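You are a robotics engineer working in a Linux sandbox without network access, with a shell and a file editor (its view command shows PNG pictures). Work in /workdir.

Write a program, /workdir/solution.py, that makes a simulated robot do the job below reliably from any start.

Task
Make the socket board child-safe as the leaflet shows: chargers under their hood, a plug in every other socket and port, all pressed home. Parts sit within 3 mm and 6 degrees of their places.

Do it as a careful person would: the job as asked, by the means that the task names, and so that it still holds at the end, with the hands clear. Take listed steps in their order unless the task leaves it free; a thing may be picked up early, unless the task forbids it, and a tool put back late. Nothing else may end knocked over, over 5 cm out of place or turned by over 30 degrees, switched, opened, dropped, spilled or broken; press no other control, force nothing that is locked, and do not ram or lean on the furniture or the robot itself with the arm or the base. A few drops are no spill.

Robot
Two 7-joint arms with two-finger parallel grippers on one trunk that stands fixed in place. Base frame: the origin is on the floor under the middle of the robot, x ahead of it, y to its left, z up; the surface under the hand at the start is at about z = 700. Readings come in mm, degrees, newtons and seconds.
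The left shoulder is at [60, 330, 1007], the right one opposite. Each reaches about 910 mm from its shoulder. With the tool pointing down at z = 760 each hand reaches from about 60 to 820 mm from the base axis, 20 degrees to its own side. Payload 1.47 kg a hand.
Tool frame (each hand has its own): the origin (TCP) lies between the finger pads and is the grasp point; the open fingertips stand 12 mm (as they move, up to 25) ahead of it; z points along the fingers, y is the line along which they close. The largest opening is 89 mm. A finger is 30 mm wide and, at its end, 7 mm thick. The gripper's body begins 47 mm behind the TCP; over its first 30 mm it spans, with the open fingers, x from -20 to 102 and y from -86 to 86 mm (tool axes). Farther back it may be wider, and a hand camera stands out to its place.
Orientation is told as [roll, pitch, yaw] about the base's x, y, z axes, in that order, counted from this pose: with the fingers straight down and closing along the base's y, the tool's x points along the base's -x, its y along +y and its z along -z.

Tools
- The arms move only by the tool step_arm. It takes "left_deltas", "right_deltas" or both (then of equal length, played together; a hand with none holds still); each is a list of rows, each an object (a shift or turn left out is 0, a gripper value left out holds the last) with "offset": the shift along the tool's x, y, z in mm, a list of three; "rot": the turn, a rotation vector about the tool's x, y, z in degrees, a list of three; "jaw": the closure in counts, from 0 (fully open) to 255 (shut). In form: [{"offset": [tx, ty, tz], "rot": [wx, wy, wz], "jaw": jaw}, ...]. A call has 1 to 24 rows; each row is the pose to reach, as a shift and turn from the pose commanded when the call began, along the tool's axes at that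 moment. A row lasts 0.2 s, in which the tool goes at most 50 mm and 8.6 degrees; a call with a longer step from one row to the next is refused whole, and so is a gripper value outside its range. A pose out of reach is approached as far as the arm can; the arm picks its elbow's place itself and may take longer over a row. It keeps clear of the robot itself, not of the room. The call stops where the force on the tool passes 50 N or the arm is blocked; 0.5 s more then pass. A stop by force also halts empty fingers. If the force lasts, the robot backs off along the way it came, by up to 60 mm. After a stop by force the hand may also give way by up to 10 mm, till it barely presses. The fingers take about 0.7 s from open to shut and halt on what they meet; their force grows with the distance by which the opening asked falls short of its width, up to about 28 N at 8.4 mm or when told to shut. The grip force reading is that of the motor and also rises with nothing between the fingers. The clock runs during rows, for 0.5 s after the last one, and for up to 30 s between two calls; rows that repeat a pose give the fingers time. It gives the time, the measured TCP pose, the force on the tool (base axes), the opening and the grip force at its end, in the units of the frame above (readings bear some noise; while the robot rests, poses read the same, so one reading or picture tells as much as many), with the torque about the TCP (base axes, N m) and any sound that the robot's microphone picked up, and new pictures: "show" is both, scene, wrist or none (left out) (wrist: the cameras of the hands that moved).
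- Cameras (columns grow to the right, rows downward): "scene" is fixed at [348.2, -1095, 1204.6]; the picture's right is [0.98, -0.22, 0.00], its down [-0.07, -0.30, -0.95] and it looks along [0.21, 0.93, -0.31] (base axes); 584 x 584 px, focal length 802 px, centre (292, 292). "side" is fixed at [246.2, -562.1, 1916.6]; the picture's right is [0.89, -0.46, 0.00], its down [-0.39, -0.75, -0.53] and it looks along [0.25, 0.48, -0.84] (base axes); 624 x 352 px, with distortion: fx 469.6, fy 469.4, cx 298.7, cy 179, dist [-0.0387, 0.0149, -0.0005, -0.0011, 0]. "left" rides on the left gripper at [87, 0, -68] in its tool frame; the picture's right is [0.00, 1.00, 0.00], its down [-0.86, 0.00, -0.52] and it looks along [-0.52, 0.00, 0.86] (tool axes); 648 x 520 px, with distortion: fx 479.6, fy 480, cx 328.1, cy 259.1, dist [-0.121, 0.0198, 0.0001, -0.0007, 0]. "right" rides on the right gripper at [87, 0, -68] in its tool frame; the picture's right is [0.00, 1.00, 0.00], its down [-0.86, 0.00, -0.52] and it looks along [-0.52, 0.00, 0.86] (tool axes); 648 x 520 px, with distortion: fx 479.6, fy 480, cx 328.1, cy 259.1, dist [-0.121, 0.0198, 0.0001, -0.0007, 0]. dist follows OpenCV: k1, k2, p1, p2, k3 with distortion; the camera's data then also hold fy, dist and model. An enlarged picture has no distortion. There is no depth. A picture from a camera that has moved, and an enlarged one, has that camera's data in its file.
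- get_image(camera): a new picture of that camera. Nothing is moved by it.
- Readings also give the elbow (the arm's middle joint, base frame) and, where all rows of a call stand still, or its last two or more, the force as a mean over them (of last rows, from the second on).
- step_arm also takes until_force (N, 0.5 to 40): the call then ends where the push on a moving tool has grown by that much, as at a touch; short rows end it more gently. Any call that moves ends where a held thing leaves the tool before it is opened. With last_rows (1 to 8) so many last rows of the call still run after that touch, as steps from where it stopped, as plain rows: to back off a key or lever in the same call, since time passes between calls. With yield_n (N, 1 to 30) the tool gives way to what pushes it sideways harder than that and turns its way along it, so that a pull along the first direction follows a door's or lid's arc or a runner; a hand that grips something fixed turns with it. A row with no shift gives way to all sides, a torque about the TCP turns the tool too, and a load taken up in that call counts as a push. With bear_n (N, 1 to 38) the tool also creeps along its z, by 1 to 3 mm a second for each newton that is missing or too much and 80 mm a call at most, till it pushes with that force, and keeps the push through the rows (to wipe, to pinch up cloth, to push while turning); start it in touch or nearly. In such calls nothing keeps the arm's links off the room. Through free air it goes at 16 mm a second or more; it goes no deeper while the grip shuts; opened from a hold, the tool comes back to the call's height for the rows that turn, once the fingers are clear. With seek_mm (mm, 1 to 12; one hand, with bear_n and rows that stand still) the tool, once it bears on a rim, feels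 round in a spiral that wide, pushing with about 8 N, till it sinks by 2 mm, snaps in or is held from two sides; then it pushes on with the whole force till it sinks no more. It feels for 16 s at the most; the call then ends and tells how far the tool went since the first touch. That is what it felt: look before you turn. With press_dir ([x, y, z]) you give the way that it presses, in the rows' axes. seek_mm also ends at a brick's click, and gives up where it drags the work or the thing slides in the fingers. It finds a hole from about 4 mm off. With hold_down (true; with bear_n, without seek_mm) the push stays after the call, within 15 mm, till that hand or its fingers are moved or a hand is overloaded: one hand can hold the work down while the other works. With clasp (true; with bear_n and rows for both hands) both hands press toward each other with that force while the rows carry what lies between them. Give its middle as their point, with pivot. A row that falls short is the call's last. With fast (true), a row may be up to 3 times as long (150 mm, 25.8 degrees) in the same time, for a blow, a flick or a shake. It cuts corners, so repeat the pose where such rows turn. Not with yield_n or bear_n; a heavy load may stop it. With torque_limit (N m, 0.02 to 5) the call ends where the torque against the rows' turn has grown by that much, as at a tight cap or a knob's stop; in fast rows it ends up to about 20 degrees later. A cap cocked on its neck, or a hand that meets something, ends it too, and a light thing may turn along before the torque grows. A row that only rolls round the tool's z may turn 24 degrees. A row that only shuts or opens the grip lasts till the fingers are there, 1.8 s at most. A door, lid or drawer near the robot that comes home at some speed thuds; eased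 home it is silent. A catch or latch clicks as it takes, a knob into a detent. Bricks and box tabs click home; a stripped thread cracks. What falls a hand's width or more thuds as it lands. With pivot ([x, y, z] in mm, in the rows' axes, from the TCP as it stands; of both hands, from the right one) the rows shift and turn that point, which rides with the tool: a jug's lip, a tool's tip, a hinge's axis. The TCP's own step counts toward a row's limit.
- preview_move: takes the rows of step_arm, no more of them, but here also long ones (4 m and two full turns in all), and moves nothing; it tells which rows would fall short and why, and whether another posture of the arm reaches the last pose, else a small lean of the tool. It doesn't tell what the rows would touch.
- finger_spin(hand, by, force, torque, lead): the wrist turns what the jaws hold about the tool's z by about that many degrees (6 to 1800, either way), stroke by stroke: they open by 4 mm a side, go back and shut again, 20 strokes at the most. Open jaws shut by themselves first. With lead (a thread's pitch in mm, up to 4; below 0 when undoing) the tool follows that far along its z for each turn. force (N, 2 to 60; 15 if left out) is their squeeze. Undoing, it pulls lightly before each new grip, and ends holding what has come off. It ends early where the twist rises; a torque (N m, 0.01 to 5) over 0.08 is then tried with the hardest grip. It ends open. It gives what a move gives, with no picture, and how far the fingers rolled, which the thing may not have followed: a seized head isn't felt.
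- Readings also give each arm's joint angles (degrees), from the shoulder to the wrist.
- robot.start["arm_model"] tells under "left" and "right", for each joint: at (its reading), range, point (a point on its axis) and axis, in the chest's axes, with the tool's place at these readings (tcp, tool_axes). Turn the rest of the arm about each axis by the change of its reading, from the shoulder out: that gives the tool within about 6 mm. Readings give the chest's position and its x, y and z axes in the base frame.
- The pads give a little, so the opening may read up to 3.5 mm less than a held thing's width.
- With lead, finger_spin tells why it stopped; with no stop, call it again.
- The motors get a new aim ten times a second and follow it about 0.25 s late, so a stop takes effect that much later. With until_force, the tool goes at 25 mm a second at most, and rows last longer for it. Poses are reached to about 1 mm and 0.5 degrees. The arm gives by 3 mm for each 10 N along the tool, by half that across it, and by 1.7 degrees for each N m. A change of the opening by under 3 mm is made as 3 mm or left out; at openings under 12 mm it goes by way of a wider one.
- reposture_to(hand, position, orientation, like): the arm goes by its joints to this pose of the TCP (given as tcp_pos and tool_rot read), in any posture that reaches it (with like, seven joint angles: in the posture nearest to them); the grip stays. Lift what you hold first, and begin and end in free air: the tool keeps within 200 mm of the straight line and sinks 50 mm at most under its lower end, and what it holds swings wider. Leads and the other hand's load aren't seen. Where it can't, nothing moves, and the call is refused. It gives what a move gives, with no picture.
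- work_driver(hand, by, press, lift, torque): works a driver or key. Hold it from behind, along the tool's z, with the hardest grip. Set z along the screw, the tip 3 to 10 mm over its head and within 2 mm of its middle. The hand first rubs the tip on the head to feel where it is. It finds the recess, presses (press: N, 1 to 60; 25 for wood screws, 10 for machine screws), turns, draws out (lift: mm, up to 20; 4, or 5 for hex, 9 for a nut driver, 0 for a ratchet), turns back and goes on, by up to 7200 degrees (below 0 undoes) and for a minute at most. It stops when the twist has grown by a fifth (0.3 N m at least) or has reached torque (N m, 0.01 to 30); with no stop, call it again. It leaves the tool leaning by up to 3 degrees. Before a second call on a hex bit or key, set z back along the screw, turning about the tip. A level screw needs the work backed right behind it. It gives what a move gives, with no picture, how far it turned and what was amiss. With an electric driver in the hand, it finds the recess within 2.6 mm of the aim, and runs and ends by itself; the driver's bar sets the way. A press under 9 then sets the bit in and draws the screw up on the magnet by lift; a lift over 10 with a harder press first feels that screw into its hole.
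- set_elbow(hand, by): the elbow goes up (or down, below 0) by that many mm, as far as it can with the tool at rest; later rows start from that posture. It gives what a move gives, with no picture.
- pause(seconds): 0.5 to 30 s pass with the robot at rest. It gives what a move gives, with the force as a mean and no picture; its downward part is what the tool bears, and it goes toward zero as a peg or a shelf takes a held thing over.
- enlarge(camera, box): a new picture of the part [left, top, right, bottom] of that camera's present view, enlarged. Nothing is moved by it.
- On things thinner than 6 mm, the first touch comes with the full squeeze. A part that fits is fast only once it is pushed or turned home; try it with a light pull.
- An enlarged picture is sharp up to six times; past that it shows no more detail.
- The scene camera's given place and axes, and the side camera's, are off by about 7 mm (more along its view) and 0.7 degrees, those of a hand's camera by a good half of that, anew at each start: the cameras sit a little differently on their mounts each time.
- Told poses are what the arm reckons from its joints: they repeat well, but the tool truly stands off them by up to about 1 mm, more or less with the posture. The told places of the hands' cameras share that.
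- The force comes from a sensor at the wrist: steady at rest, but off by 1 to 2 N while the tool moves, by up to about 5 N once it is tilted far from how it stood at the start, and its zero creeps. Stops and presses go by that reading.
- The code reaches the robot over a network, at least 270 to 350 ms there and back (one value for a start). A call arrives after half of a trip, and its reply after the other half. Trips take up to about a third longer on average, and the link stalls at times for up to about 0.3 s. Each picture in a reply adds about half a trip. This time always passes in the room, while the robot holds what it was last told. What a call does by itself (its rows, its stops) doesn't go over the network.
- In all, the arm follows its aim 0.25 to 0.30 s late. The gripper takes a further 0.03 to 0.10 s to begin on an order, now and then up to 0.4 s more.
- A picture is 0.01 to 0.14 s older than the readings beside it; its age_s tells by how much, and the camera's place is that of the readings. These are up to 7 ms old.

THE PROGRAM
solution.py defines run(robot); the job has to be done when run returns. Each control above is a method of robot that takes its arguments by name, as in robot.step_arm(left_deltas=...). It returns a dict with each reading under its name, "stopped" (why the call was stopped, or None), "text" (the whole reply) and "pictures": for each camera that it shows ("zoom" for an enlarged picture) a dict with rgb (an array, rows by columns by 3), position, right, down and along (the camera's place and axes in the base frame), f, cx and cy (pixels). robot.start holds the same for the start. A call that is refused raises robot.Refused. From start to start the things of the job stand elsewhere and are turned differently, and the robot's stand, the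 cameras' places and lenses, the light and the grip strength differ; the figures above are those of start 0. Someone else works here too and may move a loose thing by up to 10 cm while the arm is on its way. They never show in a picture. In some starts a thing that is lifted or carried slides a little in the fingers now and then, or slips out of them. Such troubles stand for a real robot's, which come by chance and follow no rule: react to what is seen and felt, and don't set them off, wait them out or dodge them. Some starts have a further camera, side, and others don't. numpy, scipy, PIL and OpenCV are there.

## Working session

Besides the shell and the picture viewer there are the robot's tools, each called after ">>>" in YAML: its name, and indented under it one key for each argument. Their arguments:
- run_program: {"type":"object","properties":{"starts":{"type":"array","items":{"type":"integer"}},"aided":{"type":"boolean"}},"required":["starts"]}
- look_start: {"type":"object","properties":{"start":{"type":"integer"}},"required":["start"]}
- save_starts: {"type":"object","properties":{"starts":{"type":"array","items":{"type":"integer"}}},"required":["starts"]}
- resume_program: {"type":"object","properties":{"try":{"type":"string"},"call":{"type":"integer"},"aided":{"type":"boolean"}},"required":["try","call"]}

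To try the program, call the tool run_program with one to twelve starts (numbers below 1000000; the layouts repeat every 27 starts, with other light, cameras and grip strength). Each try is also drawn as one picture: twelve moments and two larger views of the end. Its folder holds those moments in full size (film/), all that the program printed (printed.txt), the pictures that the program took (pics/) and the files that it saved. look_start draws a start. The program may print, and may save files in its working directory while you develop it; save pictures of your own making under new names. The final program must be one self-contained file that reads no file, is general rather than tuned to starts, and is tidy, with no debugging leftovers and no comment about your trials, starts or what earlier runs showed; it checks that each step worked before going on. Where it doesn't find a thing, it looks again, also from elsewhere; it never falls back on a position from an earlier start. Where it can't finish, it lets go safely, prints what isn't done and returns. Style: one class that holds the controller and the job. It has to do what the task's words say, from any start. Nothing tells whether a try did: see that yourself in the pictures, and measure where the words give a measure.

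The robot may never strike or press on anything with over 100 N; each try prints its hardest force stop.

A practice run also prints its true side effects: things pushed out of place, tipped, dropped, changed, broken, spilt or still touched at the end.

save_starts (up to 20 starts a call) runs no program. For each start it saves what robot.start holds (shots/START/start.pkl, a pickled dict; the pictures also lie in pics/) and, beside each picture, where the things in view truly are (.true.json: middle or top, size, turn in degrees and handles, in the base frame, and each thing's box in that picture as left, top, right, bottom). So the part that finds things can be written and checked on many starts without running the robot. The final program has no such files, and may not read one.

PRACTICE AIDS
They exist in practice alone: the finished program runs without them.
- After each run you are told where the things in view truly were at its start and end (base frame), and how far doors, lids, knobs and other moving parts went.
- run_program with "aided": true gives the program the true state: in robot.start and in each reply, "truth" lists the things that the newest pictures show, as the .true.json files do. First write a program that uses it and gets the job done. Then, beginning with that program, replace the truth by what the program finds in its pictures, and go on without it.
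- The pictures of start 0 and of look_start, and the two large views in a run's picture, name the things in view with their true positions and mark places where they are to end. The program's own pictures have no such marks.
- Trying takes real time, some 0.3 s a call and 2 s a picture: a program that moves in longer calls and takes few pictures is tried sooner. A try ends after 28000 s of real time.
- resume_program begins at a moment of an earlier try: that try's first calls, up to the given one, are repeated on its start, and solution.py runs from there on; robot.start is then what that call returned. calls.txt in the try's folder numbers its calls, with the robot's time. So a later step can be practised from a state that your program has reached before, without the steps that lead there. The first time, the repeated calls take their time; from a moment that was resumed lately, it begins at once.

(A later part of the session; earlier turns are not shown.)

```bash
cd /workdir; cat src/c_vision.py
```

```text
# ---------------------------------------------------------------- pictures

def told_frame(picture):
    """The camera's pose as the robot reckons it; its axes are right, down and along."""
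    axes = np.column_stack([picture["right"], picture["down"], picture["along"]])
    return pose(picture["position"], Rotation.from_matrix(axes).as_matrix())


def view_of(picture, told_mount, gap):
    """A picture freed of distortion, with the pose and the opening of the hand that took it."""
    rgb = picture["rgb"]
    inside = np.ones(rgb.shape[:2], np.uint8)
    lens = np.array([[picture["f"], 0, picture["cx"]], [0, picture.get("fy", picture["f"]), picture["cy"]], [0, 0, 1]])
    ideal = lens.copy()
    ideal[1, 1] = picture["f"]
    if "dist" in picture:
        ideal[:2, 2] += 20
        size = (rgb.shape[1] + 40, rgb.shape[0] + 40)
        maps = cv2.initUndistortRectifyMap(lens, np.array(picture["dist"]), None, ideal, size, cv2.CV_32FC1)
        rgb = cv2.remap(rgb, *maps, cv2.INTER_CUBIC, borderMode=cv2.BORDER_REPLICATE)
        inside = cv2.remap(inside, *maps, cv2.INTER_NEAREST)
    return SimpleNamespace(rgb=rgb.astype(np.float32), inside=inside, f=picture["f"], centre=ideal[:2, 2], gap=gap,
                           told_tool=told_frame(picture) @ inverse(told_mount))


def develop(view, mount, bias, white):
    """Gives a view its true camera pose, its colour measures and the mask of what the fingers leave clear."""
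    view.tool = shifted(view.told_tool, bias)
    view.camera = view.tool @ mount
    smooth = np.log(cv2.GaussianBlur(view.rgb, (0, 0), 1.0) / np.float32(white) + 4)
    view.red, view.blue = smooth[..., 0] - smooth[..., 1], smooth[..., 2] - smooth[..., 1]
    view.light, view.pale = smooth.mean(2) - np.percentile(smooth[::4, ::4], 70), smooth.min(2)
    view.grey = np.log(cv2.GaussianBlur(view.rgb.mean(2), (0, 0), 0.6) + 4)
    view.clear = view.inside.copy()
    for low, high in finger_boxes(view.gap):
        margin = np.sign(high - low) * 0.9
        paint(view.clear, view, apply(view.tool, box_corners(low - margin, high + margin)), 0)
    return view


def project(view, points):
    """Pixels of points in the base frame."""
    local = (points - view.camera[:3, 3]) @ view.camera[:3, :3]
    return view.f * local[..., :2] / np.maximum(local[..., 2:], 1.0) + view.centre


def grain(view, points):
    """The width of a pixel at these points."""
    return np.maximum((points - view.camera[:3, 3]) @ view.camera[:3, 2], 1.0) / view.f


def rays(view, pixels):
    """Directions in the base frame through these pixels, scaled to unit depth."""
    flat = (pixels - view.centre) / view.f
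    return np.concatenate([flat, np.ones_like(flat[..., :1])], -1) @ view.camera[:3, :3].T


def on_level(view, pixels, z):
    """Where the rays through these pixels meet a level plane."""
    direction = rays(view, pixels)
    return view.camera[:3, 3] + direction * (z - view.camera[2, 3]) / np.minimum(direction[..., 2:], -0.05)


def sample(image, pixels, outside=0.0):
    """An image's values at pixels given as a list or as a table."""
    table = np.float32(pixels if pixels.ndim == 3 else pixels[None])
    if not table.size:
        return np.zeros(pixels.shape[:-1], image.dtype)
    values = cv2.remap(image, table, None, cv2.INTER_LINEAR, borderValue=outside)
    return values if pixels.ndim == 3 else values[0]


def fill_hull(canvas, pixels, value):
    hull = cv2.convexHull(np.int32(np.round(np.clip(pixels, -2e4, 2e4) * 8)))
    cv2.fillConvexPoly(canvas, hull, value, shift=3)


def paint(canvas, view, points, value):
    """Fills the outline of a convex thing."""
    fill_hull(canvas, project(view, points), value)


def paint_pieces(canvas, view, pieces, frame, value):
    for piece in pieces:
        paint(canvas, view, apply(frame, piece.points), value)


# ---------------------------------------------------------------- fitting shapes to edges

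def match_edges(view, image, frame, points, normals, shade, reach, contrast, clear, backups=()):
    """Finds the edge or line near each model point, across the given direction in the picture.

    shade is 0 where the image falls outward, else the sign of a thin line; a step either way in the backup images
    counts as a weak fall. Each find is a plane through the camera.
    """
    placed = apply(frame, points)
    pixels, width = project(view, placed), grain(view, placed)
    stride = max(1.0, 0.3 / np.median(width)) if shade.any() else 1.0
    count = int(max(2.0, reach / np.median(width) / stride)) + 3
    steps = np.arange(-count, count + 1)
    across = pixels[:, None] + (stride * steps)[:, None] * normals[:, None]
    along = stride * (normals[:, ::-1] * [1, -1])[:, None]

    def filtered(image):
        profile = np.mean([sample(image, across + shift * along) for shift in (-1.5, 0, 1.5)], axis=0)
        line = profile[:, 2:-2] - (profile[:, :-4] + profile[:, 4:]) / 2
        fall = (profile[:, :-4] + profile[:, 1:-3] - profile[:, 3:-1] - profile[:, 4:]) / 2
        return np.where(shade[:, None] == 0, fall, shade[:, None] * line - 0.25 * abs(profile[:, :-4] - profile[:, 4:]))

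    response = filtered(image)
    if backups:
        step = np.linalg.norm([filtered(backup) for backup in backups], axis=0)
        response = np.maximum(response, 1.6 * contrast * np.tanh(step / 0.16))
    usable = cv2.erode(sample(clear, across), np.ones((1, 5)))[:, 2:-2] > 0
    peaks = usable & (response >= maximum_filter1d(response, 3, axis=1))
    strength = np.tanh(response / 1.2) if backups else response
    best = 1 + np.argmax((strength * peaks * np.exp(-0.7 * (steps[2:-2] / count) ** 2))[:, 1:-1], axis=1)
    before, top, after = (response[np.arange(len(best)), best + i] for i in (-1, 0, 1))
    offset = stride * (steps[2:-2][best] + np.clip(0.5 * (after - before) / np.maximum(2 * top - before - after, 1e-6),
                                                   -0.5, 0.5))
    tried = usable[:, count - 2]
    found = tried & peaks[np.arange(len(best)), best] & (top > contrast)
    edge = (pixels + offset[:, None] * normals)[found]
    planes = unit(np.cross(rays(view, edge), rays(view, edge + along[found, 0])))
    return SimpleNamespace(view=view, points=points[found], planes=planes @ view.camera[:3, :3], tried=tried.sum(),
                           shade=shade[found], sigma=0.08 + 0.3 * width[found])


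def misfit(match, frame, camera):
    """How far each model point lies from the plane of its edge."""
    return np.sum(apply(inverse(camera) @ frame, match.points) * match.planes, axis=1)


def agreement(matches, frame):
    """The share of the sought edge points that lie where this pose puts them, and their number."""
    close = sum((abs(misfit(match, frame, match.view.camera)) < 2.5 * match.sigma).sum() for match in matches)
    return close / max(sum(match.tried for match in matches), 1), close


def nudge(vector):
    return pose(vector[:3], turn(vector[3:]))


def settle(frame, matches, reach, expected, basis, spread):
    """The pose that best fits the edges; spread is how far it may stray from the expected one in basis' axes."""
    points = np.vstack([match.points for match in matches])
    planes = np.vstack([match.planes @ match.view.camera[:3, :3].T for match in matches]) @ basis[:3, :3]
    sigma = np.concatenate([match.sigma for match in matches])
    to_basis = inverse(basis)
    for tolerance in (reach, reach / 2, reach / 4):
        error = np.concatenate([misfit(match, frame, match.view.camera) for match in matches])
        slopes = np.hstack([planes, np.radians(np.cross(apply(to_basis @ frame, points), planes))])
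        tolerance = np.maximum(tolerance, 1.5 * sigma)
        weight = 0.25 / (tolerance * (1 + (error / tolerance) ** 2)) ** 2
        stray = to_basis @ frame @ inverse(expected) @ basis
        stray = np.concatenate([stray[:3, 3], rotvec_of(stray[:3, :3])])
        stiffness = 1 / np.square(spread)
        step = np.linalg.solve(slopes.T @ (weight[:, None] * slopes) + np.diag(stiffness),
                               -slopes.T @ (weight * error) - stiffness * stray)
        frame = basis @ nudge(step) @ to_basis @ frame
    return pose(frame[:3, 3], Rotation.from_matrix(frame[:3, :3]).as_matrix())


def picture_normals(view, frame, points, normals):
    """Outward directions in the picture of level model edges."""
    ahead = project(view, apply(frame, points + np.cross(UP, normals))) - project(view, apply(frame, points))
    return unit(ahead[:, ::-1] * [-1, 1])


# ---------------------------------------------------------------- the board

def from_above(view, image, level, cell=CELL):
    """An image laid onto a level plane, on the grid of the map."""
    ticks = np.stack(np.meshgrid(*(np.arange(0, span, cell) for span in MAP_SIZE)), -1) + MAP_CORNER
    return sample(image, project(view, np.dstack([ticks, np.full(ticks.shape[:2], level)])))


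def best_match(view, level, images, patterns, yaws):
    """The level pose at which patterns, each a list of (outline, value), best match images of the view."""
    cell, half, best = 4.0, 60, (-np.inf,)
    images = [from_above(view, np.float32(image * view.clear), level, cell) for image in images]
    for yaw in yaws:
        score = 0.0
        for image, pattern in zip(images, patterns):
            template = np.zeros((2 * half + 1, 2 * half + 1), np.float32)
            for outline, value in pattern:
                fill_hull(template, (outline @ about(2, yaw).T)[:, :2] / cell + half, value)
            score = score + cv2.matchTemplate(image, template, cv2.TM_CCORR)
        _, top, _, place = cv2.minMaxLoc(score)
        best = max(best, (top, yaw, place))
    return pose([*((np.array(best[2]) + half) * cell + MAP_CORNER), level], about(2, best[1])), best[0] * cell ** 2


def guess_board(view, level):
    """The board's rough pose, from its white strips on a dark base and its blue pad."""
    first, second, pad, _, base = (piece.points for piece in BOARD_PIECES[:5])
    pale = np.clip(view.pale - np.percentile(view.pale[view.clear > 0], 93) + 0.6, -0.5, 0.5)
    blue = np.clip(view.blue - view.red - 0.3, -0.3, 0.5)
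    patterns = [[(base, -0.85), (first, 1), (second, 1), (pad, -0.3)], [(pad, 1)]]
    return best_match(view, level, [pale, blue], patterns, range(0, 360, 3))[0]


def match_board(view, frame, reach, clear):
    """Matches the rims of the strips and, once near, the printed outlines."""
    lines = BOARD_LINES
    eye = apply(inverse(frame), view.camera[None, :3, 3])
    turned_away = np.sum((eye - lines.points) * lines.normals, axis=1) < 0
    chosen = np.where(lines.shade == 0, turned_away, reach < 5)
    points, shade = lines.points[chosen], lines.shade[chosen]
    normals = picture_normals(view, frame, points, lines.normals[chosen])
    match = match_edges(view, view.grey, frame, points, normals, shade, reach, np.where(shade == 0, 0.25, 0.02), clear)
    match.sigma[match.shade == 0] += 0.2
    return match


def fit_board(view, frame, spread, clear, reaches=(12, 8, 4, 2, 1, 0.6)):
    """The board's pose in one view, and the edges that tell it."""
    expected = frame
    for reach in reaches:
        match = match_board(view, frame, reach, clear)
        frame = settle(frame, [match], reach, expected, expected, spread)
    return frame, match


def calibrate(matches, board, mount):
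    """The camera's true mount and the board's pose, from views of the board from several sides."""
    def residuals(change):
        frame, camera = board @ nudge(change[:6]), mount @ nudge(change[6:])
        errors = [misfit(match, frame, match.view.tool @ camera) / (match.sigma + 0.2) for match in matches]
        return np.concatenate(errors + [change[6:] / [3, 3, 3, 0.3, 0.3, 0.3]])

    change = least_squares(residuals, np.zeros(12), loss="soft_l1").x
    return mount @ nudge(change[6:]), board @ nudge(change[:6])


def white_of(view, board):
    """The colour that the camera gives to the white strips."""
    pixels = project(view, apply(board, lattice(np.arange(-60, 150, 3), [-67, -21, 20, 68], [0])))
    colours = sample(view.rgb, pixels)[sample(view.clear, pixels) > 0]
    white = np.median(colours, axis=0)
    return white / white.mean()


# ---------------------------------------------------------------- loose parts

def likeness(view, kind):
    """How surely each pixel has the colour of this kind: over 1 is sure, under -1 surely not."""
    red, blue, light = view.red, view.blue, view.light
    if kind.name == THREE_PIN.name:
        return (red + np.minimum(blue, 0) - 0.19) / 0.12
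    if kind.name == TWO_PIN.name:
        return (-red - 1.3 * abs(blue + 0.12) - 0.12) / 0.18
    if kind.name == PORT_PLUG.name:
        return (-blue - 2 * np.maximum(red - 0.26, 0) + 0.15 * np.clip(light, -1, 0) - 0.62) / 0.14
    if kind.name == CHARGER.name:
        tint = np.minimum(blue - red + 0.2, blue + 0.6 * red + 0.15)
        return np.minimum(tint / 0.13, (-light - 0.3 - 1.5 * np.maximum(blue - red - 0.35, 0)) / 0.2)
    return (blue - red - 0.22) / 0.35


def blobs(view, kind, clear, level):
    """Rough middles of what may be parts of this kind, each with how well it is seen."""
    mask = cv2.morphologyEx(np.uint8(likeness(view, kind) > 0) & clear, cv2.MORPH_OPEN, np.ones((3, 3)))
    count, labels, stats, centres = cv2.connectedComponentsWithStats(mask)
    found = []
    for label in range(1, count):
        width = grain(view, on_level(view, centres[label], level))
        share = stats[label, cv2.CC_STAT_AREA] * width ** 2 / kind.shadow
        if not 0.3 < share < 3.5:
            continue
        blob = np.uint8(labels == label)
        whole = not (cv2.dilate(blob, np.ones((5, 5))) > clear).any()
        pixels = np.float32(np.argwhere(blob)[:, ::-1])
        stop = (cv2.TERM_CRITERIA_MAX_ITER, 20, 0)
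        for centre in cv2.kmeans(pixels, max(1, int(share + 0.3)), None, stop, 2, cv2.KMEANS_PP_CENTERS)[2]:
            place = on_level(view, centre, level)
            found.append((whole - angle_between(view.camera[:3, 3] - place, UP) / 90, place))
    return found


def patch_of(view, kind, clear, middle, width, glare=False):
    """A view cut down to the surroundings of one part, with pixels of this width.

    With glare, any edge may stand for the outline where a glossy face does not show the part's colour.
    """
    half = int((1.25 * kind.radius + 14) / width)
    scale = grain(view, middle) / width
    shift = half - scale * project(view, middle)

    def cut(image):
        if scale < 0.7:
            image = cv2.GaussianBlur(image, (0, 0), 0.4 / scale)
        return cv2.warpAffine(image, np.column_stack([np.eye(2) * scale, shift]), (2 * half + 1, 2 * half + 1))

    limit = 3.0 if kind.name == HOOD.name else 1.0
    like = cut(np.float32(np.clip(likeness(view, kind), -limit, limit)))
    clear, light = np.uint8(cut(np.float32(clear)) > 0.9), cut(view.light)
    return SimpleNamespace(f=view.f * scale, centre=view.centre * scale + shift, camera=view.camera, tool=view.tool,
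                           edges=-light / 0.3 if kind.name == CHARGER.name else like, evidence=np.clip(like, -1, 1) * clear,
                           light=light, backups=(light, cut(view.blue - view.red)) if glare else (), clear=clear,
                           width=width, blur=max(scale, 1.0))


def silhouette(kind, frame, patch, pieces=None):
    canvas = np.zeros(patch.clear.shape, np.uint8)
    paint_pieces(canvas, patch, kind.coloured if pieces is None else pieces, frame, 1)
    return canvas


def match_outline(kind, frame, patch, reach):
    """Matches the outline of a part against the edges of its colour."""
    points, normals = [], []
    for piece in kind.coloured:
        pixels = project(patch, apply(frame, piece.points))
        ring = cv2.convexHull(np.float32(pixels), returnPoints=False)[:, 0]
        ring = np.append(ring, ring[0])
        sides = np.diff(pixels[ring], axis=0)
        run = np.append(0, np.cumsum(np.linalg.norm(sides, axis=1)))
        stops = np.arange(0, run[-1], 4.0)
        points.append(np.column_stack([np.interp(stops, run, values) for values in piece.points[ring].T]))
        normals.append(unit(sides[np.searchsorted(run, stops, "right") - 1, ::-1] * [1, -1]))
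    points, normals = np.vstack(points), np.vstack(normals)
    beyond = project(patch, apply(frame, points))[:, None] + normals[:, None] * np.array([[2.5], [5.0]])
    outer = ~sample(silhouette(kind, frame, patch), beyond).any(1)
    return match_edges(patch, patch.edges, frame, points[outer], normals[outer], np.zeros(outer.sum()), reach,
                       0.55 / patch.blur ** 0.5, patch.clear, patch.backups)


def match_outlet(kind, frame, patches, reach):
    """Matches the light line round a charger's outlet in the patches that look onto it."""
    matches = []
    for patch in patches if kind.outlet else ():
        points, normals = kind.outlet
        if angle_between(patch.camera[:3, 3] - apply(frame, points)[0], frame[:3, 2]) < 72:
            matches.append(match_edges(patch, patch.light, frame, points, picture_normals(patch, frame, points, normals),
                                       np.ones(len(points)), reach, 0.05, patch.clear))
    return matches


def fit_part(kind, frame, patches, spread, basis=None, reaches=(4, 2.5, 1.5, 0.8, 0.4)):
    """The part's pose that best fits its outlines, and the share of them that agrees."""
    expected = frame
    basis = pose(middle_of(kind, frame)) if basis is None else basis
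    for reach in reaches:
        matches = [match_outline(kind, frame, patch, reach) for patch in patches]
        matches += match_outlet(kind, frame, patches, min(reach, 2))
        frame = settle(frame, matches, reach, expected, basis, spread)
    return frame, agreement(matches, frame)[0]


def contrast_of(kind, frame, patches):
    """How well the part's colour fills its outline and stops there, from -1 to 1."""
    values = []
    for patch in patches:
        inside = silhouette(kind, frame, patch)
        size = 2 * int(max(3 / patch.width, 4)) + 1
        ring = cv2.dilate(inside, np.ones((size, size))) > cv2.dilate(inside, np.ones((3, 3)))
        inside, ring = (inside & patch.clear) > 0, ring & (patch.clear > 0)
        if inside.any() and ring.any():
            values.append((patch.evidence[inside].mean() - patch.evidence[ring].mean()) / 2)
    return np.mean(values) if values else 0.0


def merit(kind, frame, patch):
    """How well a pose explains the part's colour, its shading and its mark, as an area."""
    eye = apply(inverse(frame), patch.camera[None, :3, 3])
    faces = np.zeros(patch.clear.shape, np.uint8)
    layers = sorted(kind.coloured, key=lambda piece: piece.frame[2, 3] * np.sign(eye[0, 2]))
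    for number, piece in enumerate(layers):
        corners = box_corners(-piece.half, piece.half)
        for axis, side in enumerate(apply(inverse(piece.frame), eye)[0]):
            if abs(side) > piece.half[axis]:
                face = corners[corners[:, axis] * side > 0]
                paint(faces, patch, apply(frame @ piece.frame, face), 2 + 3 * number + axis)
        if kind.mark is not None and piece is kind.pieces[1] and eye[0, 2] > 0:
            paint(faces, patch, apply(frame, kind.mark), 1)
    whole = silhouette(kind, frame, patch) > 0
    body = silhouette(kind, frame, patch, [piece for piece in kind.coloured if not piece.pin]) > 0
    hidden_pin = -0.3 if frame[2, 2] > 0.7 else -1.0
    gain = np.where(body, patch.evidence, np.maximum(patch.evidence, hidden_pin))[whole].sum()
    gain -= 3 * patch.evidence[faces == 1].sum()
    lit = whole & (patch.evidence > 0.5) & (faces > 1)
    if lit.sum() > 20:
        labels, light = faces[lit], patch.light[lit] - patch.light[lit].mean()
        explained = np.sum(np.bincount(labels, light) ** 2 / np.maximum(np.bincount(labels), 1))
        gain += 0.15 * lit.sum() * explained / (np.sum(light ** 2) + 1e-3 * lit.sum())
    outlet = match_outlet(kind, frame, [patch], 0.5)
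    return gain * patch.width ** 2 + (400 * (agreement(outlet, frame)[0] - 0.4) if outlet else 0)


def meeting_point(origins, directions, guess):
    """The point nearest to some rays; along a single ray, the one nearest to the guess."""
    across = np.eye(3) - directions[:, :, None] * directions[:, None, :]
    return np.linalg.solve(across.sum(0) + 1e-3 * np.eye(3), np.einsum("nij,nj->i", across, origins) + 1e-3 * guess)


def candidates(kind, patches, guess):
    """Resting poses at all yaws, each shifted to where it covers most of the colour; the best come first."""
    origins = np.array([patch.camera[:3, 3] for patch in patches])
    margin = int(13 / patches[0].width)
    found = []
    for way, yaw in itertools.product(kind.ways, range(0, 360, 15)):
        frame = placed(kind, about(2, yaw) @ way.rotation, guess)
        gain, directions = 0.0, []
        for patch in patches:
            template = np.float32(silhouette(kind, frame, patch)[margin:-margin, margin:-margin])
            _, top, _, place = cv2.minMaxLoc(cv2.matchTemplate(patch.evidence, template, cv2.TM_CCORR))
            gain += top
            directions.append(unit(rays(patch, project(patch, guess) + place - margin)))
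        found.append((gain, placed(kind, frame[:3, :3], meeting_point(origins, np.array(directions), guess))))
    return [frame for _, frame in sorted(found, key=lambda entry: -entry[0])]


def reconcile(kind, frame, patches):
    """Shifts the patches' cameras, within the arm's error, so that all see the part's middle at one point."""
    middles = np.array([middle_of(kind, fit_part(kind, frame, [patch], [2, 2, 2, 4, 4, 4])[0]) for patch in patches])
    origins = np.array([patch.camera[:3, 3] for patch in patches])
    directions = unit(middles - origins)
    common = meeting_point(origins, directions, middle_of(kind, frame))
    for patch, miss, direction in zip(patches, common - origins, directions):
        patch.camera = shifted(patch.camera, np.clip(miss - (miss @ direction) * direction, -1.5, 1.5))


def locate(kind, views, clears, guess, tries):
    """The pose of a loose part near a guess of its middle, with the share of its outline that agrees."""
    coarse = [patch_of(view, kind, clear, guess, kind.radius / 24) for view, clear in zip(views, clears)]
    starts = []
    for frame in candidates(kind, coarse, guess):
        if len(starts) < tries and all(turn_between(kind, frame, other) > 24 for other in starts):
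            starts.append(frame)
    middle = middle_of(kind, starts[0])
    fine = [patch_of(view, kind, clear, middle, kind.radius / 110, kind is CHARGER) for view, clear in zip(views, clears)]

    def best_of(frames):
        fits = [fit_part(kind, frame, fine, [8, 8, 8, 6, 6, 15]) for frame in frames]
        return max(fits, key=lambda fit: sum(merit(kind, fit[0], patch) for patch in fine))

    best = best_of(starts)[0]
    reconcile(kind, best, fine)
    hub = kind.pieces[0].frame
    turns = [about(2, yaw) for yaw in (0, 90, 180, 270)] + [about(0, 180)]
    frame, share = best_of([best @ hub @ pose(rotation=rotation) @ inverse(hub) for rotation in turns])
    return frame, min(share, contrast_of(kind, frame, fine) + 0.2)


def follow(kind, frames, view, clear, spread, basis=None):
    """The pose of a part near one of some known ones, from one view, with the share of its outline that agrees."""
    patch = patch_of(view, kind, clear, middle_of(kind, frames[0]), kind.radius / 170, glare=True)
    best = (frames[0], 0.0)
    for start in frames:
        for reaches in ((1.5, 1.0, 0.6, 0.4, 0.3), (4, 2.5, 1.5, 0.8, 0.4, 0.3)):
            frame, share = fit_part(kind, start, [patch], spread, basis, reaches)
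            share = min(share, contrast_of(kind, frame, [patch]) + 0.4)
            if share > best[1] + 0.02:
                best = frame, share
        if best[1] > 0.8:
            break
    return best
```

```bash
cd /workdir; cat src/d_map.py src/e_plan.py
```

```text
# ---------------------------------------------------------------- the map of heights

def cells_of(points):
    return (points[..., :2] - MAP_CORNER) / CELL


def disc(radius):
    size = 2 * int(round(radius / CELL)) + 1
    return cv2.getStructuringElement(cv2.MORPH_ELLIPSE, (size, size))


def heights_at(heights, points):
    cells = np.clip(cells_of(points) + 0.5, 0, np.array(heights.shape[::-1]) - 1).astype(np.intp)
    return heights[cells[..., 1], cells[..., 0]]


def stamp(heights, points):
    """Raises the map to the top of a convex thing."""
    cells = cells_of(points)
    low, high = np.maximum(cells.min(0).astype(int) - 1, 0), np.maximum(cells.max(0).astype(int) + 3, 0)
    window = heights[low[1]:high[1], low[0]:high[0]]
    if window.size:
        top = np.zeros_like(window)
        fill_hull(top, cells - low, float(points[:, 2].max()))
        np.maximum(window, top, out=window)


def find_leaflet(views, level):
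    """The pose of the leaflet's foot line: pale paper beyond it, wood before and beside it."""
    half = LEAFLET_WIDTH / 2
    pattern = [(box_corners([-14, -half - 24, 0], [20, half + 24, 0]), -1.0),
               (box_corners([0, -half, 0], [20, half, 0]), 1.0)]
    found = []
    for view in views:
        paper = np.clip(np.minimum((view.blue - view.red + 0.25) / 0.15, (view.light + 0.5) / 0.2), -1, 1)
        beyond = on_level(view, np.dstack(np.meshgrid(*map(np.arange, paper.shape[::-1]))), level)[..., 0] > 750
        found.append(best_match(view, level, [paper * beyond], [pattern], range(-15, 16)))
    return max(found, key=lambda match: match[1])[0]


def leaflet_points(leaflet, start=0.0, end=1.0):
    """Corners of the wedge under a part of the leaflet's slope, with what stands behind it."""
    half, (run, _, rise) = LEAFLET_WIDTH / 2 + 4, LEAFLET_SLOPE
    profile = np.array([[start * run - 4, 0, start * rise], [end * run - 4, 0, end * rise], [run + 40, 0, 0]])
    return apply(leaflet, np.vstack([profile + [0, side, 0] for side in (-half, half)]))


def map_ground(views, clears, level, leaflet):
    """Heights of what stays put: the table, the mat at this level, the racks and the leaflet."""
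    wood = groove = False
    for view, clear in zip(views, clears):
        brown = np.uint8((view.blue - view.red < -0.33) & (view.blue < -0.2) & (view.blue > -0.75)) & clear
        size = int(32 / grain(view, on_level(view, view.centre, level))) | 1
        flanks = np.where(cv2.erode(brown, np.ones((3, 3))), view.light, np.float32(-3))
        sunk = cv2.morphologyEx(flanks, cv2.MORPH_CLOSE, np.ones((size, size))) - view.light
        wood |= from_above(view, brown, level) > 0
        groove |= from_above(view, np.uint8((sunk > 0.5) & (view.light < -0.8)) & brown, level + RACK_HEIGHT) > 0
    wood = cv2.morphologyEx(np.uint8(wood), cv2.MORPH_OPEN, disc(12))
    count, labels, stats, _ = cv2.connectedComponentsWithStats(wood)
    large = 1 + np.flatnonzero(stats[1:, cv2.CC_STAT_AREA] > (150 / CELL) ** 2)
    mat = np.zeros_like(wood)
    fill_hull(mat, cv2.boxPoints(cv2.minAreaRect(np.argwhere(np.isin(labels, large))[:, ::-1])), 1)
    heights = np.float32(level - MAT_HEIGHT * (1 - mat))
    groove = cv2.morphologyEx(np.uint8(groove) & cv2.erode(mat, disc(10)), cv2.MORPH_OPEN, np.ones((2, 5)))
    groove = cv2.morphologyEx(groove, cv2.MORPH_CLOSE, np.ones((1, int(50 / CELL))))
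    groove = cv2.morphologyEx(groove, cv2.MORPH_OPEN, np.ones((1, int(70 / CELL))))
    heights[cv2.dilate(groove, np.ones((int(2 * RAIL_WIDTH / CELL) + 1, 5))) > 0] = level + RACK_HEIGHT
    for start in np.arange(0, 1, 0.04):
        stamp(heights, leaflet_points(leaflet, start, start + 0.04))
    rows = np.flatnonzero(mat.any(1))
    beside = np.maximum(rows[0] - np.arange(len(mat)), np.arange(len(mat)) - rows[-1])[:, None] * CELL
    return np.maximum(heights, np.float32(np.select([beside > 240, beside > 160], [level + 280, level + 40]))), mat


def margins_of(heights):
    """The map widened a little for the fingers and more for the rest of the hand."""
    return SimpleNamespace(bare=heights, near=cv2.dilate(heights, disc(2)), far=cv2.dilate(heights, disc(9)))


def headroom(heights, frames, points):
    """The least height of these points over the map, at each pose."""
    placed = apply(frames, points)
    return (placed[..., 2] - heights_at(heights, placed)).min(-1)


def prop_up(heights, kind, frame):
    """Raises the map round a part that stands clear of it: something unseen bears that part."""
    points = apply(frame, kind.points)
    if (points[:, 2] - heights_at(heights, points)).min() > 2.5:
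        base = min(apply(frame, piece.points)[:, 2].min() for piece in kind.pieces if not piece.pin)
        reach = kind.radius + 10
        stamp(heights, lattice([-reach, reach], [-reach, reach], [base]) + middle_of(kind, frame) * [1, 1, 0])
    return heights


def near_mat(mat, place):
    """Whether a place is on the mat, just beside it or on the table before it."""
    left, top, width, height = cv2.boundingRect(mat)
    x, y = cells_of(place)
    return left - 280 / CELL < x < left + width and top - 170 / CELL < y < top + height + 170 / CELL


def rough_pose(kind, views, clears, place):
    """A first pose of a part seen from high above, and how well its colour fills that outline and stops there."""
    reach = place + lattice([-12, 12], [-12, 12], [0])
    seeing = [(view, clear) for view, clear in zip(views, clears) if sample(clear, project(view, reach)).all()]
    seeing = sorted(seeing, key=lambda pair: np.linalg.norm(pair[0].camera[:3, 3] - place))[:3]
    if not seeing:
        return placed(kind, np.eye(3), place), 0.0
    patches = [patch_of(view, kind, clear, place, kind.radius / 20) for view, clear in seeing]
    frame = candidates(kind, patches, place)[0]
    frame, _ = fit_part(kind, frame, patches, [8, 8, 5, 2, 2, 15], reaches=(4, 2))
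    return frame, contrast_of(kind, frame, patches)
# ---------------------------------------------------------------- grasps and plans

SPARE_GAP, APPROACH, REGRASP_COST, MOST_PITCH = 9.0, 36.0, 4.0, 46.0


def grasps_on(kind, index, axis, firm):
    """Tool poses in the part's frame that pinch one piece, with their widths and costs."""
    piece = kind.pieces[index]
    centre, width = piece.frame[:3, 3], 2 * piece.half[axis]
    outlines = [apply(other.frame, box_edges(-other.half, other.half, 2.0)) - centre for other in kind.pieces]
    wider = [points for points in outlines if abs(points[:, axis]).max() > width / 2 + 0.3]
    flat = np.maximum(piece.half - [piece.round, piece.round, piece.edge], 0.5) * (np.arange(3) != axis)
    face = lattice(*(np.linspace(-half, half, 13 if half else 1) for half in flat))
    tip = tip_reach(width)
    for sign, angle in itertools.product((1, -1), np.arange(0, 360, 7.5)):
        closing = sign * np.eye(3)[axis]
        ahead = about(axis, angle) @ np.eye(3)[(axis + 1) % 3]
        rotation = np.column_stack([np.cross(closing, ahead), closing, ahead])
        on_face, blocking = face @ rotation, np.vstack(wider + [np.zeros((0, 3))]) @ rotation
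        nearest = (np.vstack(outlines) @ ahead).min()
        for aside in (0, -6, 6, -12, 12):
            in_way = blocking[abs(blocking[:, 0] - aside) < FINGER_HALF + 1.5, 2]
            deepest = min(in_way.min(initial=np.inf) - 1.6, on_face[:, 2].max() + 2, nearest + 32)
            for lead in deepest - np.array([0, 3, 7, 12]):
                touched = (abs(on_face[:, 0] - aside) < FINGER_HALF - 1) & (on_face[:, 2] < lead - 1)
                if touched.sum() < 8:
                    continue
                contact, bite = face[touched].mean(0) + centre, lead - on_face[touched, 2].min()
                span = np.sqrt(face[touched].var(0).sum())
                if span < 2.2 or bite < 4:
                    continue
                cost = (3.2 / span) ** 2 + (4 / bite) ** 2 + abs(aside) / 15 + (0.0 if firm else 0.7)
                cost += (np.linalg.norm(contact - kind.middle) / 14 / span) ** 2
                pitch = angle_between(ahead, -UP)
                press = (pitch / 24) ** 2 + (np.linalg.norm(contact[:2]) / 5) ** 2
                yield (pose(centre + rotation @ [aside, 0, lead - tip], rotation), contact, width, cost,
                       press if firm and pitch < MOST_PITCH else np.inf)


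@lru_cache(maxsize=None)
def grasps_of(name):
    kind = next(kind for kind in LEAFLET_ORDER if kind.name == name)
    columns = zip(*(grasp for grip in kind.grips for grasp in grasps_on(kind, *grip)))
    return SimpleNamespace(**dict(zip(("tool", "contact", "width", "cost", "press"), map(np.array, columns))))


def backed(tools, distance):
    return tools @ pose([0, 0, -distance])


def room_cost(margins, tools, widths, skew=0.0):
    """How tight it is for the hand to come to these poses and to shut or open there; infinite if it can't."""
    cost = np.full(len(tools), np.inf)
    for width in np.unique(widths):
        gap = opening_for(width, skew)
        tips = np.vstack([finger_points(width), finger_points(gap)])
        chosen = np.flatnonzero((widths == width) & (tools[:, 2, 2] < -0.3))
        chosen = chosen[headroom(margins.near, tools[chosen], tips) > 0.6]
        body = np.minimum(headroom(margins.far, tools[chosen], body_points(gap)),
                          headroom(margins.far, backed(tools[chosen], APPROACH), body_points(gap)))
        way_in = np.min([headroom(margins.near, backed(tools[chosen], share * APPROACH), tips)
                         for share in (0.0, 0.5, 1.0)], axis=0)
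        cost[chosen] = np.where((body > 5) & (way_in > 0.6), 5 / np.maximum(body, 5) + 1 / np.maximum(way_in, 1), np.inf)
    return cost


def reach_cost(arm, tools):
    """A quick measure of how hard these tool poses are for an arm; infinite if they are out of reach."""
    span = stretch(arm, tools)
    homeward = (arm.shoulder - tools[..., :3, 3]) * [1, 1, 0]
    from_limit = angle_between(tools[..., :3, 0] * [1, 1, 0], homeward)
    tilt = angle_between(tools[..., :3, 2], -UP)
    across = np.maximum(-np.sign(arm.shoulder[1]) * tools[..., 1, 3], 0)
    cost = (np.maximum(span - EASY_STRETCH, 0) / 12 + (tilt / 55) ** 2 + (across / 180) ** 2
            + (np.maximum(45 - from_limit, 0) / 15) ** 2)
    return np.where((span < FULL_STRETCH - 1) & (span > 230) & (from_limit > 18) & (across < 270), cost, np.inf)


def within_reach(arm, tool, lift):
    """Whether the arm has a good posture at this pose and on the way to it."""
    postures = (posture(arm, way) for way in (tool, backed(tool, APPROACH), shifted(tool, UP * lift)))
    return all(found is not None and found.cost < 7 for found in postures)


def skewed(kind, frame, skew):
    """A part's pose, turned about the vertical through its middle."""
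    return placed(kind, about(2, skew) @ frame[:3, :3], middle_of(kind, frame))


def opening_for(width, skew=0.0):
    return min(width + SPARE_GAP + 0.5 * abs(skew), FULL_GAP)


def stations(kind, frame, margins, mat, level):
    """Poses in which a part could be set down on free spots of the mat, by way of resting."""
    free = np.uint8(mat & (margins.bare < level + 1))
    room = cv2.distanceTransform(free, cv2.DIST_L2, 3) * CELL
    grid = lattice(np.arange(450, 830, 20), np.arange(-560, 561, 20), [level])
    home = middle_of(kind, frame) * [1, 1, 0] + UP * level
    worth = (np.minimum(heights_at(room, grid), kind.radius + 60) - 0.1 * abs(grid[:, 0] - 620)
             - 0.05 * np.linalg.norm(grid - home, axis=1))
    spots = [home] if heights_at(room, home) > 0.6 * kind.radius else []
    for spot in grid[np.argsort(-worth)]:
        if len(spots) < 6 and heights_at(room, spot) > 0.6 * kind.radius + 14 and all(
                np.linalg.norm(spot - other) > 100 for other in spots):
            spots.append(spot)
    outline = np.vstack([apply(piece.frame, box_edges(-piece.half, piece.half, 10.0)) for piece in kind.pieces])
    safe = cv2.erode(free, disc(10))
    for way in kind.ways:
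        if way.rock > 9:
            frames = np.array([placed(kind, about(2, yaw) @ way.rotation, spot + UP * (way.depth + 0.5))
                               for spot in spots for yaw in range(0, 360, 30)]).reshape(-1, 4, 4)
            frames = frames[heights_at(safe, apply(frames, outline)).all(-1)]
            if len(frames):
                yield frames


def plan(arms, kind, frame, seats, margins, mat, level, barred):
    """The next carry that brings a part into a seat, or to a rest from which a new grasp leads on; or None.

    seats maps their numbers to their poses. A skewed grasp turns the part about the vertical as the fingers shut.
    """
    grasps = grasps_of(kind.name)

    def hold_costs(frames, room):
        cost = np.full((len(frames), len(arms), len(room)), np.inf, np.float32)
        chosen = np.flatnonzero(np.isfinite(room))
        for i, arm in enumerate(arms.values()):
            cost[:, i, chosen] = reach_cost(arm, frames[:, None] @ grasps.tool[chosen]) + room[chosen]
        return cost

    def room_at(end):
        return room_cost(margins, end @ grasps.tool, grasps.width)

    def pick_costs(skew):
        start = skewed(kind, frame, skew)
        room = room_cost(margins, start @ grasps.tool, grasps.width, skew)
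        return hold_costs(start[None], room + grasps.cost + (2 + abs(skew) / 10 if skew else 0))[0]

    def choose(picks, skews, ends, costs, known):
        for _ in range(150):
            values = np.where(np.arange(len(ends)) < len(numbers), 0, np.inf).astype(np.float32)
            for _ in range(3 * (len(ends) > len(numbers))):
                onward = (costs + values[:, None, None]).min(0) + np.float32(grasps.cost + REGRASP_COST)
                values[len(numbers):] = (costs[len(numbers):] + onward).min((1, 2))
            total = costs + values[:, None, None] + picks.min(0)
            end, side, grasp = np.unravel_index(np.argmin(total), total.shape)
            if not np.isfinite(total[end, side, grasp]):
                return None
            hand, skew = list(arms)[side], np.argmin(picks[:, side, grasp])
            tool = grasps.tool[grasp]
            alike = angle_between(grasps.tool[:, None, :3, :3].transpose(0, 1, 3, 2), tool[:3, :3].T).max((1, 2)) < 1
            if end not in known:
                known.add(end)
                costs[end] = hold_costs(ends[end][None], room_at(ends[end]))[0]
            elif not within_reach(arms[hand], skewed(kind, frame, skews[skew]) @ tool, 40) or any(
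                    angle_between(tool[:3, 2], other[:3, 2]) < 10 and angle_between(tool[:3, 1], other[:3, 1]) < 10
                    for other in barred):
                picks[skew, side, alike] = np.inf
            elif not within_reach(arms[hand], ends[end] @ tool, 40):
                costs[end, side, alike] = np.inf
            else:
                return SimpleNamespace(hand=hand, grasp=tool, contact=grasps.contact[grasp], width=grasps.width[grasp],
                                       skew=skews[skew], end=ends[end], seat=numbers[end] if end < len(numbers) else None,
                                       cost=total[end, side, grasp])
        return None

    numbers = [number for number in seats for _ in kind.twins]
    ends = np.array([seat @ twin for seat in seats.values() for twin in kind.twins])
    costs = np.concatenate([hold_costs(end[None], room_at(end) + grasps.press) for end in ends])
    direct = choose(pick_costs(0)[None], [0], ends, costs, set(range(len(ends))))
    if direct is not None and direct.cost < 8:
        return direct
    flat = margins_of(np.full((8, 8), level, np.float32))
    for frames in stations(kind, frame, margins, mat, level):
        ends = np.concatenate([ends, frames])
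        costs = np.concatenate([costs, hold_costs(frames, room_cost(flat, frames[0] @ grasps.tool, grasps.width))])
    skews = [0, -10, 10, -20, 20, -30, 30]
    return choose(np.array([pick_costs(skew) for skew in skews]), skews, ends, costs, set(range(len(numbers)))) or direct


# ---------------------------------------------------------------- viewpoints and paths

def camera_poses(mount, target, distance, slants):
    """Tool poses from which the camera has the target a little above its middle, from all round."""
    slant, bearing, roll = lattice(slants, range(0, 360, 30), range(0, 360, 30)).T
    sight = about(2, bearing) @ about(1, 180 - slant)
    cameras = pose(target - distance * sight[:, :, 2], sight @ about(2, roll) @ about(0, -7))
    return cameras @ inverse(mount)


def viewpoint(arm, tool, mount, target, distance, radius, margins, seen_from):
    """The handiest pose for a slanting look at a target from a new side, or None."""
    tools = camera_poses(mount, target, distance, (14, 26, 36, 46))
    sights = unit((tools @ mount)[:, :3, 3] - target)
    cost = reach_cost(arm, tools) + (np.maximum(34 - angle_between(sights, UP), 0) / 12) ** 2
    cost += np.linalg.norm(tools[:, :3, 3] - tool[:3, 3], axis=1) / 400 + angle_between(tools[:, :3, 0], tool[:3, 0]) / 150
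    for sight in seen_from:
        cost += (np.maximum(50 - angle_between(sights, sight), 0) / 9) ** 2
    line = target + sights[:, None] * np.linspace(radius, distance, 30)[:, None]
    cost += 3 * (line[..., 2] - 0.6 * radius < heights_at(margins.far, line)).any(1)
    outline = np.vstack([finger_points(FULL_GAP), body_points(FULL_GAP)])
    cost[headroom(margins.far, tools, outline) < 25] = np.inf
    for i in np.argsort(cost)[:40]:
        found = posture(arm, tools[i]) if np.isfinite(cost[i]) else None
        if found is not None and found.cost < 4 and found.joints[1] > 5:
            return tools[i]
    return None


def spin_of(arm, tool, joints):
    """A tool's lean and spin, the spin counted in the turn of the wrist that these joint angles have."""
    lean, spin = lean_and_spin(tool[:3, :3])
    reach = tool[:3, 3] - arm.shoulder
    rough = np.degrees(np.arctan2(reach[1], reach[0])) + 180 - joints[6] * arm.signs[6]
    return lean, rough + wrap(spin - rough)


def sweep(arm, start, start_joints, end, end_joints):
    """Poses from one tool pose to another, in an arc round the shoulder and not across the wrist's limit."""
    ends = []
    for tool, joints in ((start, start_joints), (end, end_joints)):
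        x, y, z = backed(tool, WRIST_TO_TCP[2])[:3, 3] - arm.shoulder
        lean, spin = spin_of(arm, tool, joints)
        ends.append([np.hypot(x, y), np.arctan2(y, x), z, spin, *lean])
    steps = np.linspace(*ends, 61)
    radius, heading, z, spin = steps.T[:4]
    flange = arm.shoulder + np.column_stack([radius * np.cos(heading), radius * np.sin(heading), z])
    return backed(pose(flange, tool_rotation(steps[:, 4:], spin)), -WRIST_TO_TCP[2])


def over_obstacles(path, outline, heights):
    """A path raised, and if need be bent toward the robot, so that the outline stays over the map."""
    options = []
    for pull in (0, 70, 140, 220):
        bent = shifted(path, np.outer(np.sin(np.linspace(0, np.pi, len(path))), [-pull, 0, 0]))
        need = maximum_filter1d(np.maximum(-headroom(heights, bent, outline), 0), 5)
        lift = np.minimum(np.maximum.accumulate(need), np.maximum.accumulate(need[::-1])[::-1])
        options.append((lift.max() + 0.3 * pull, shifted(bent, np.outer(lift, UP))))
    return min(options, key=lambda option: option[0])[1]


def in_rows(path, step=44.0):
    """Evenly spaced poses along a path, after its first, no farther apart than a row may go."""
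    rotations = Rotation.from_matrix(path[:, :3, :3])
    turns = np.degrees((rotations[:-1].inv() * rotations[1:]).magnitude())
    effort = np.maximum(np.linalg.norm(np.diff(path[:, :3, 3], axis=0), axis=1) / step, turns / 7.8) + 1e-6
    effort = np.append(0, np.cumsum(effort))
    stops = np.linspace(0, effort[-1], int(effort[-1]) + 2)[1:]
    return pose(np.column_stack([np.interp(stops, effort, values) for values in path[:, :3, 3].T]),
                Slerp(effort, rotations)(stops).as_matrix())


def rows_of(origin, poses):
    return [{"offset": step[:3, 3].tolist(), "rot": rotvec_of(step[:3, :3]).tolist()} for step in inverse(origin) @ poses]
```

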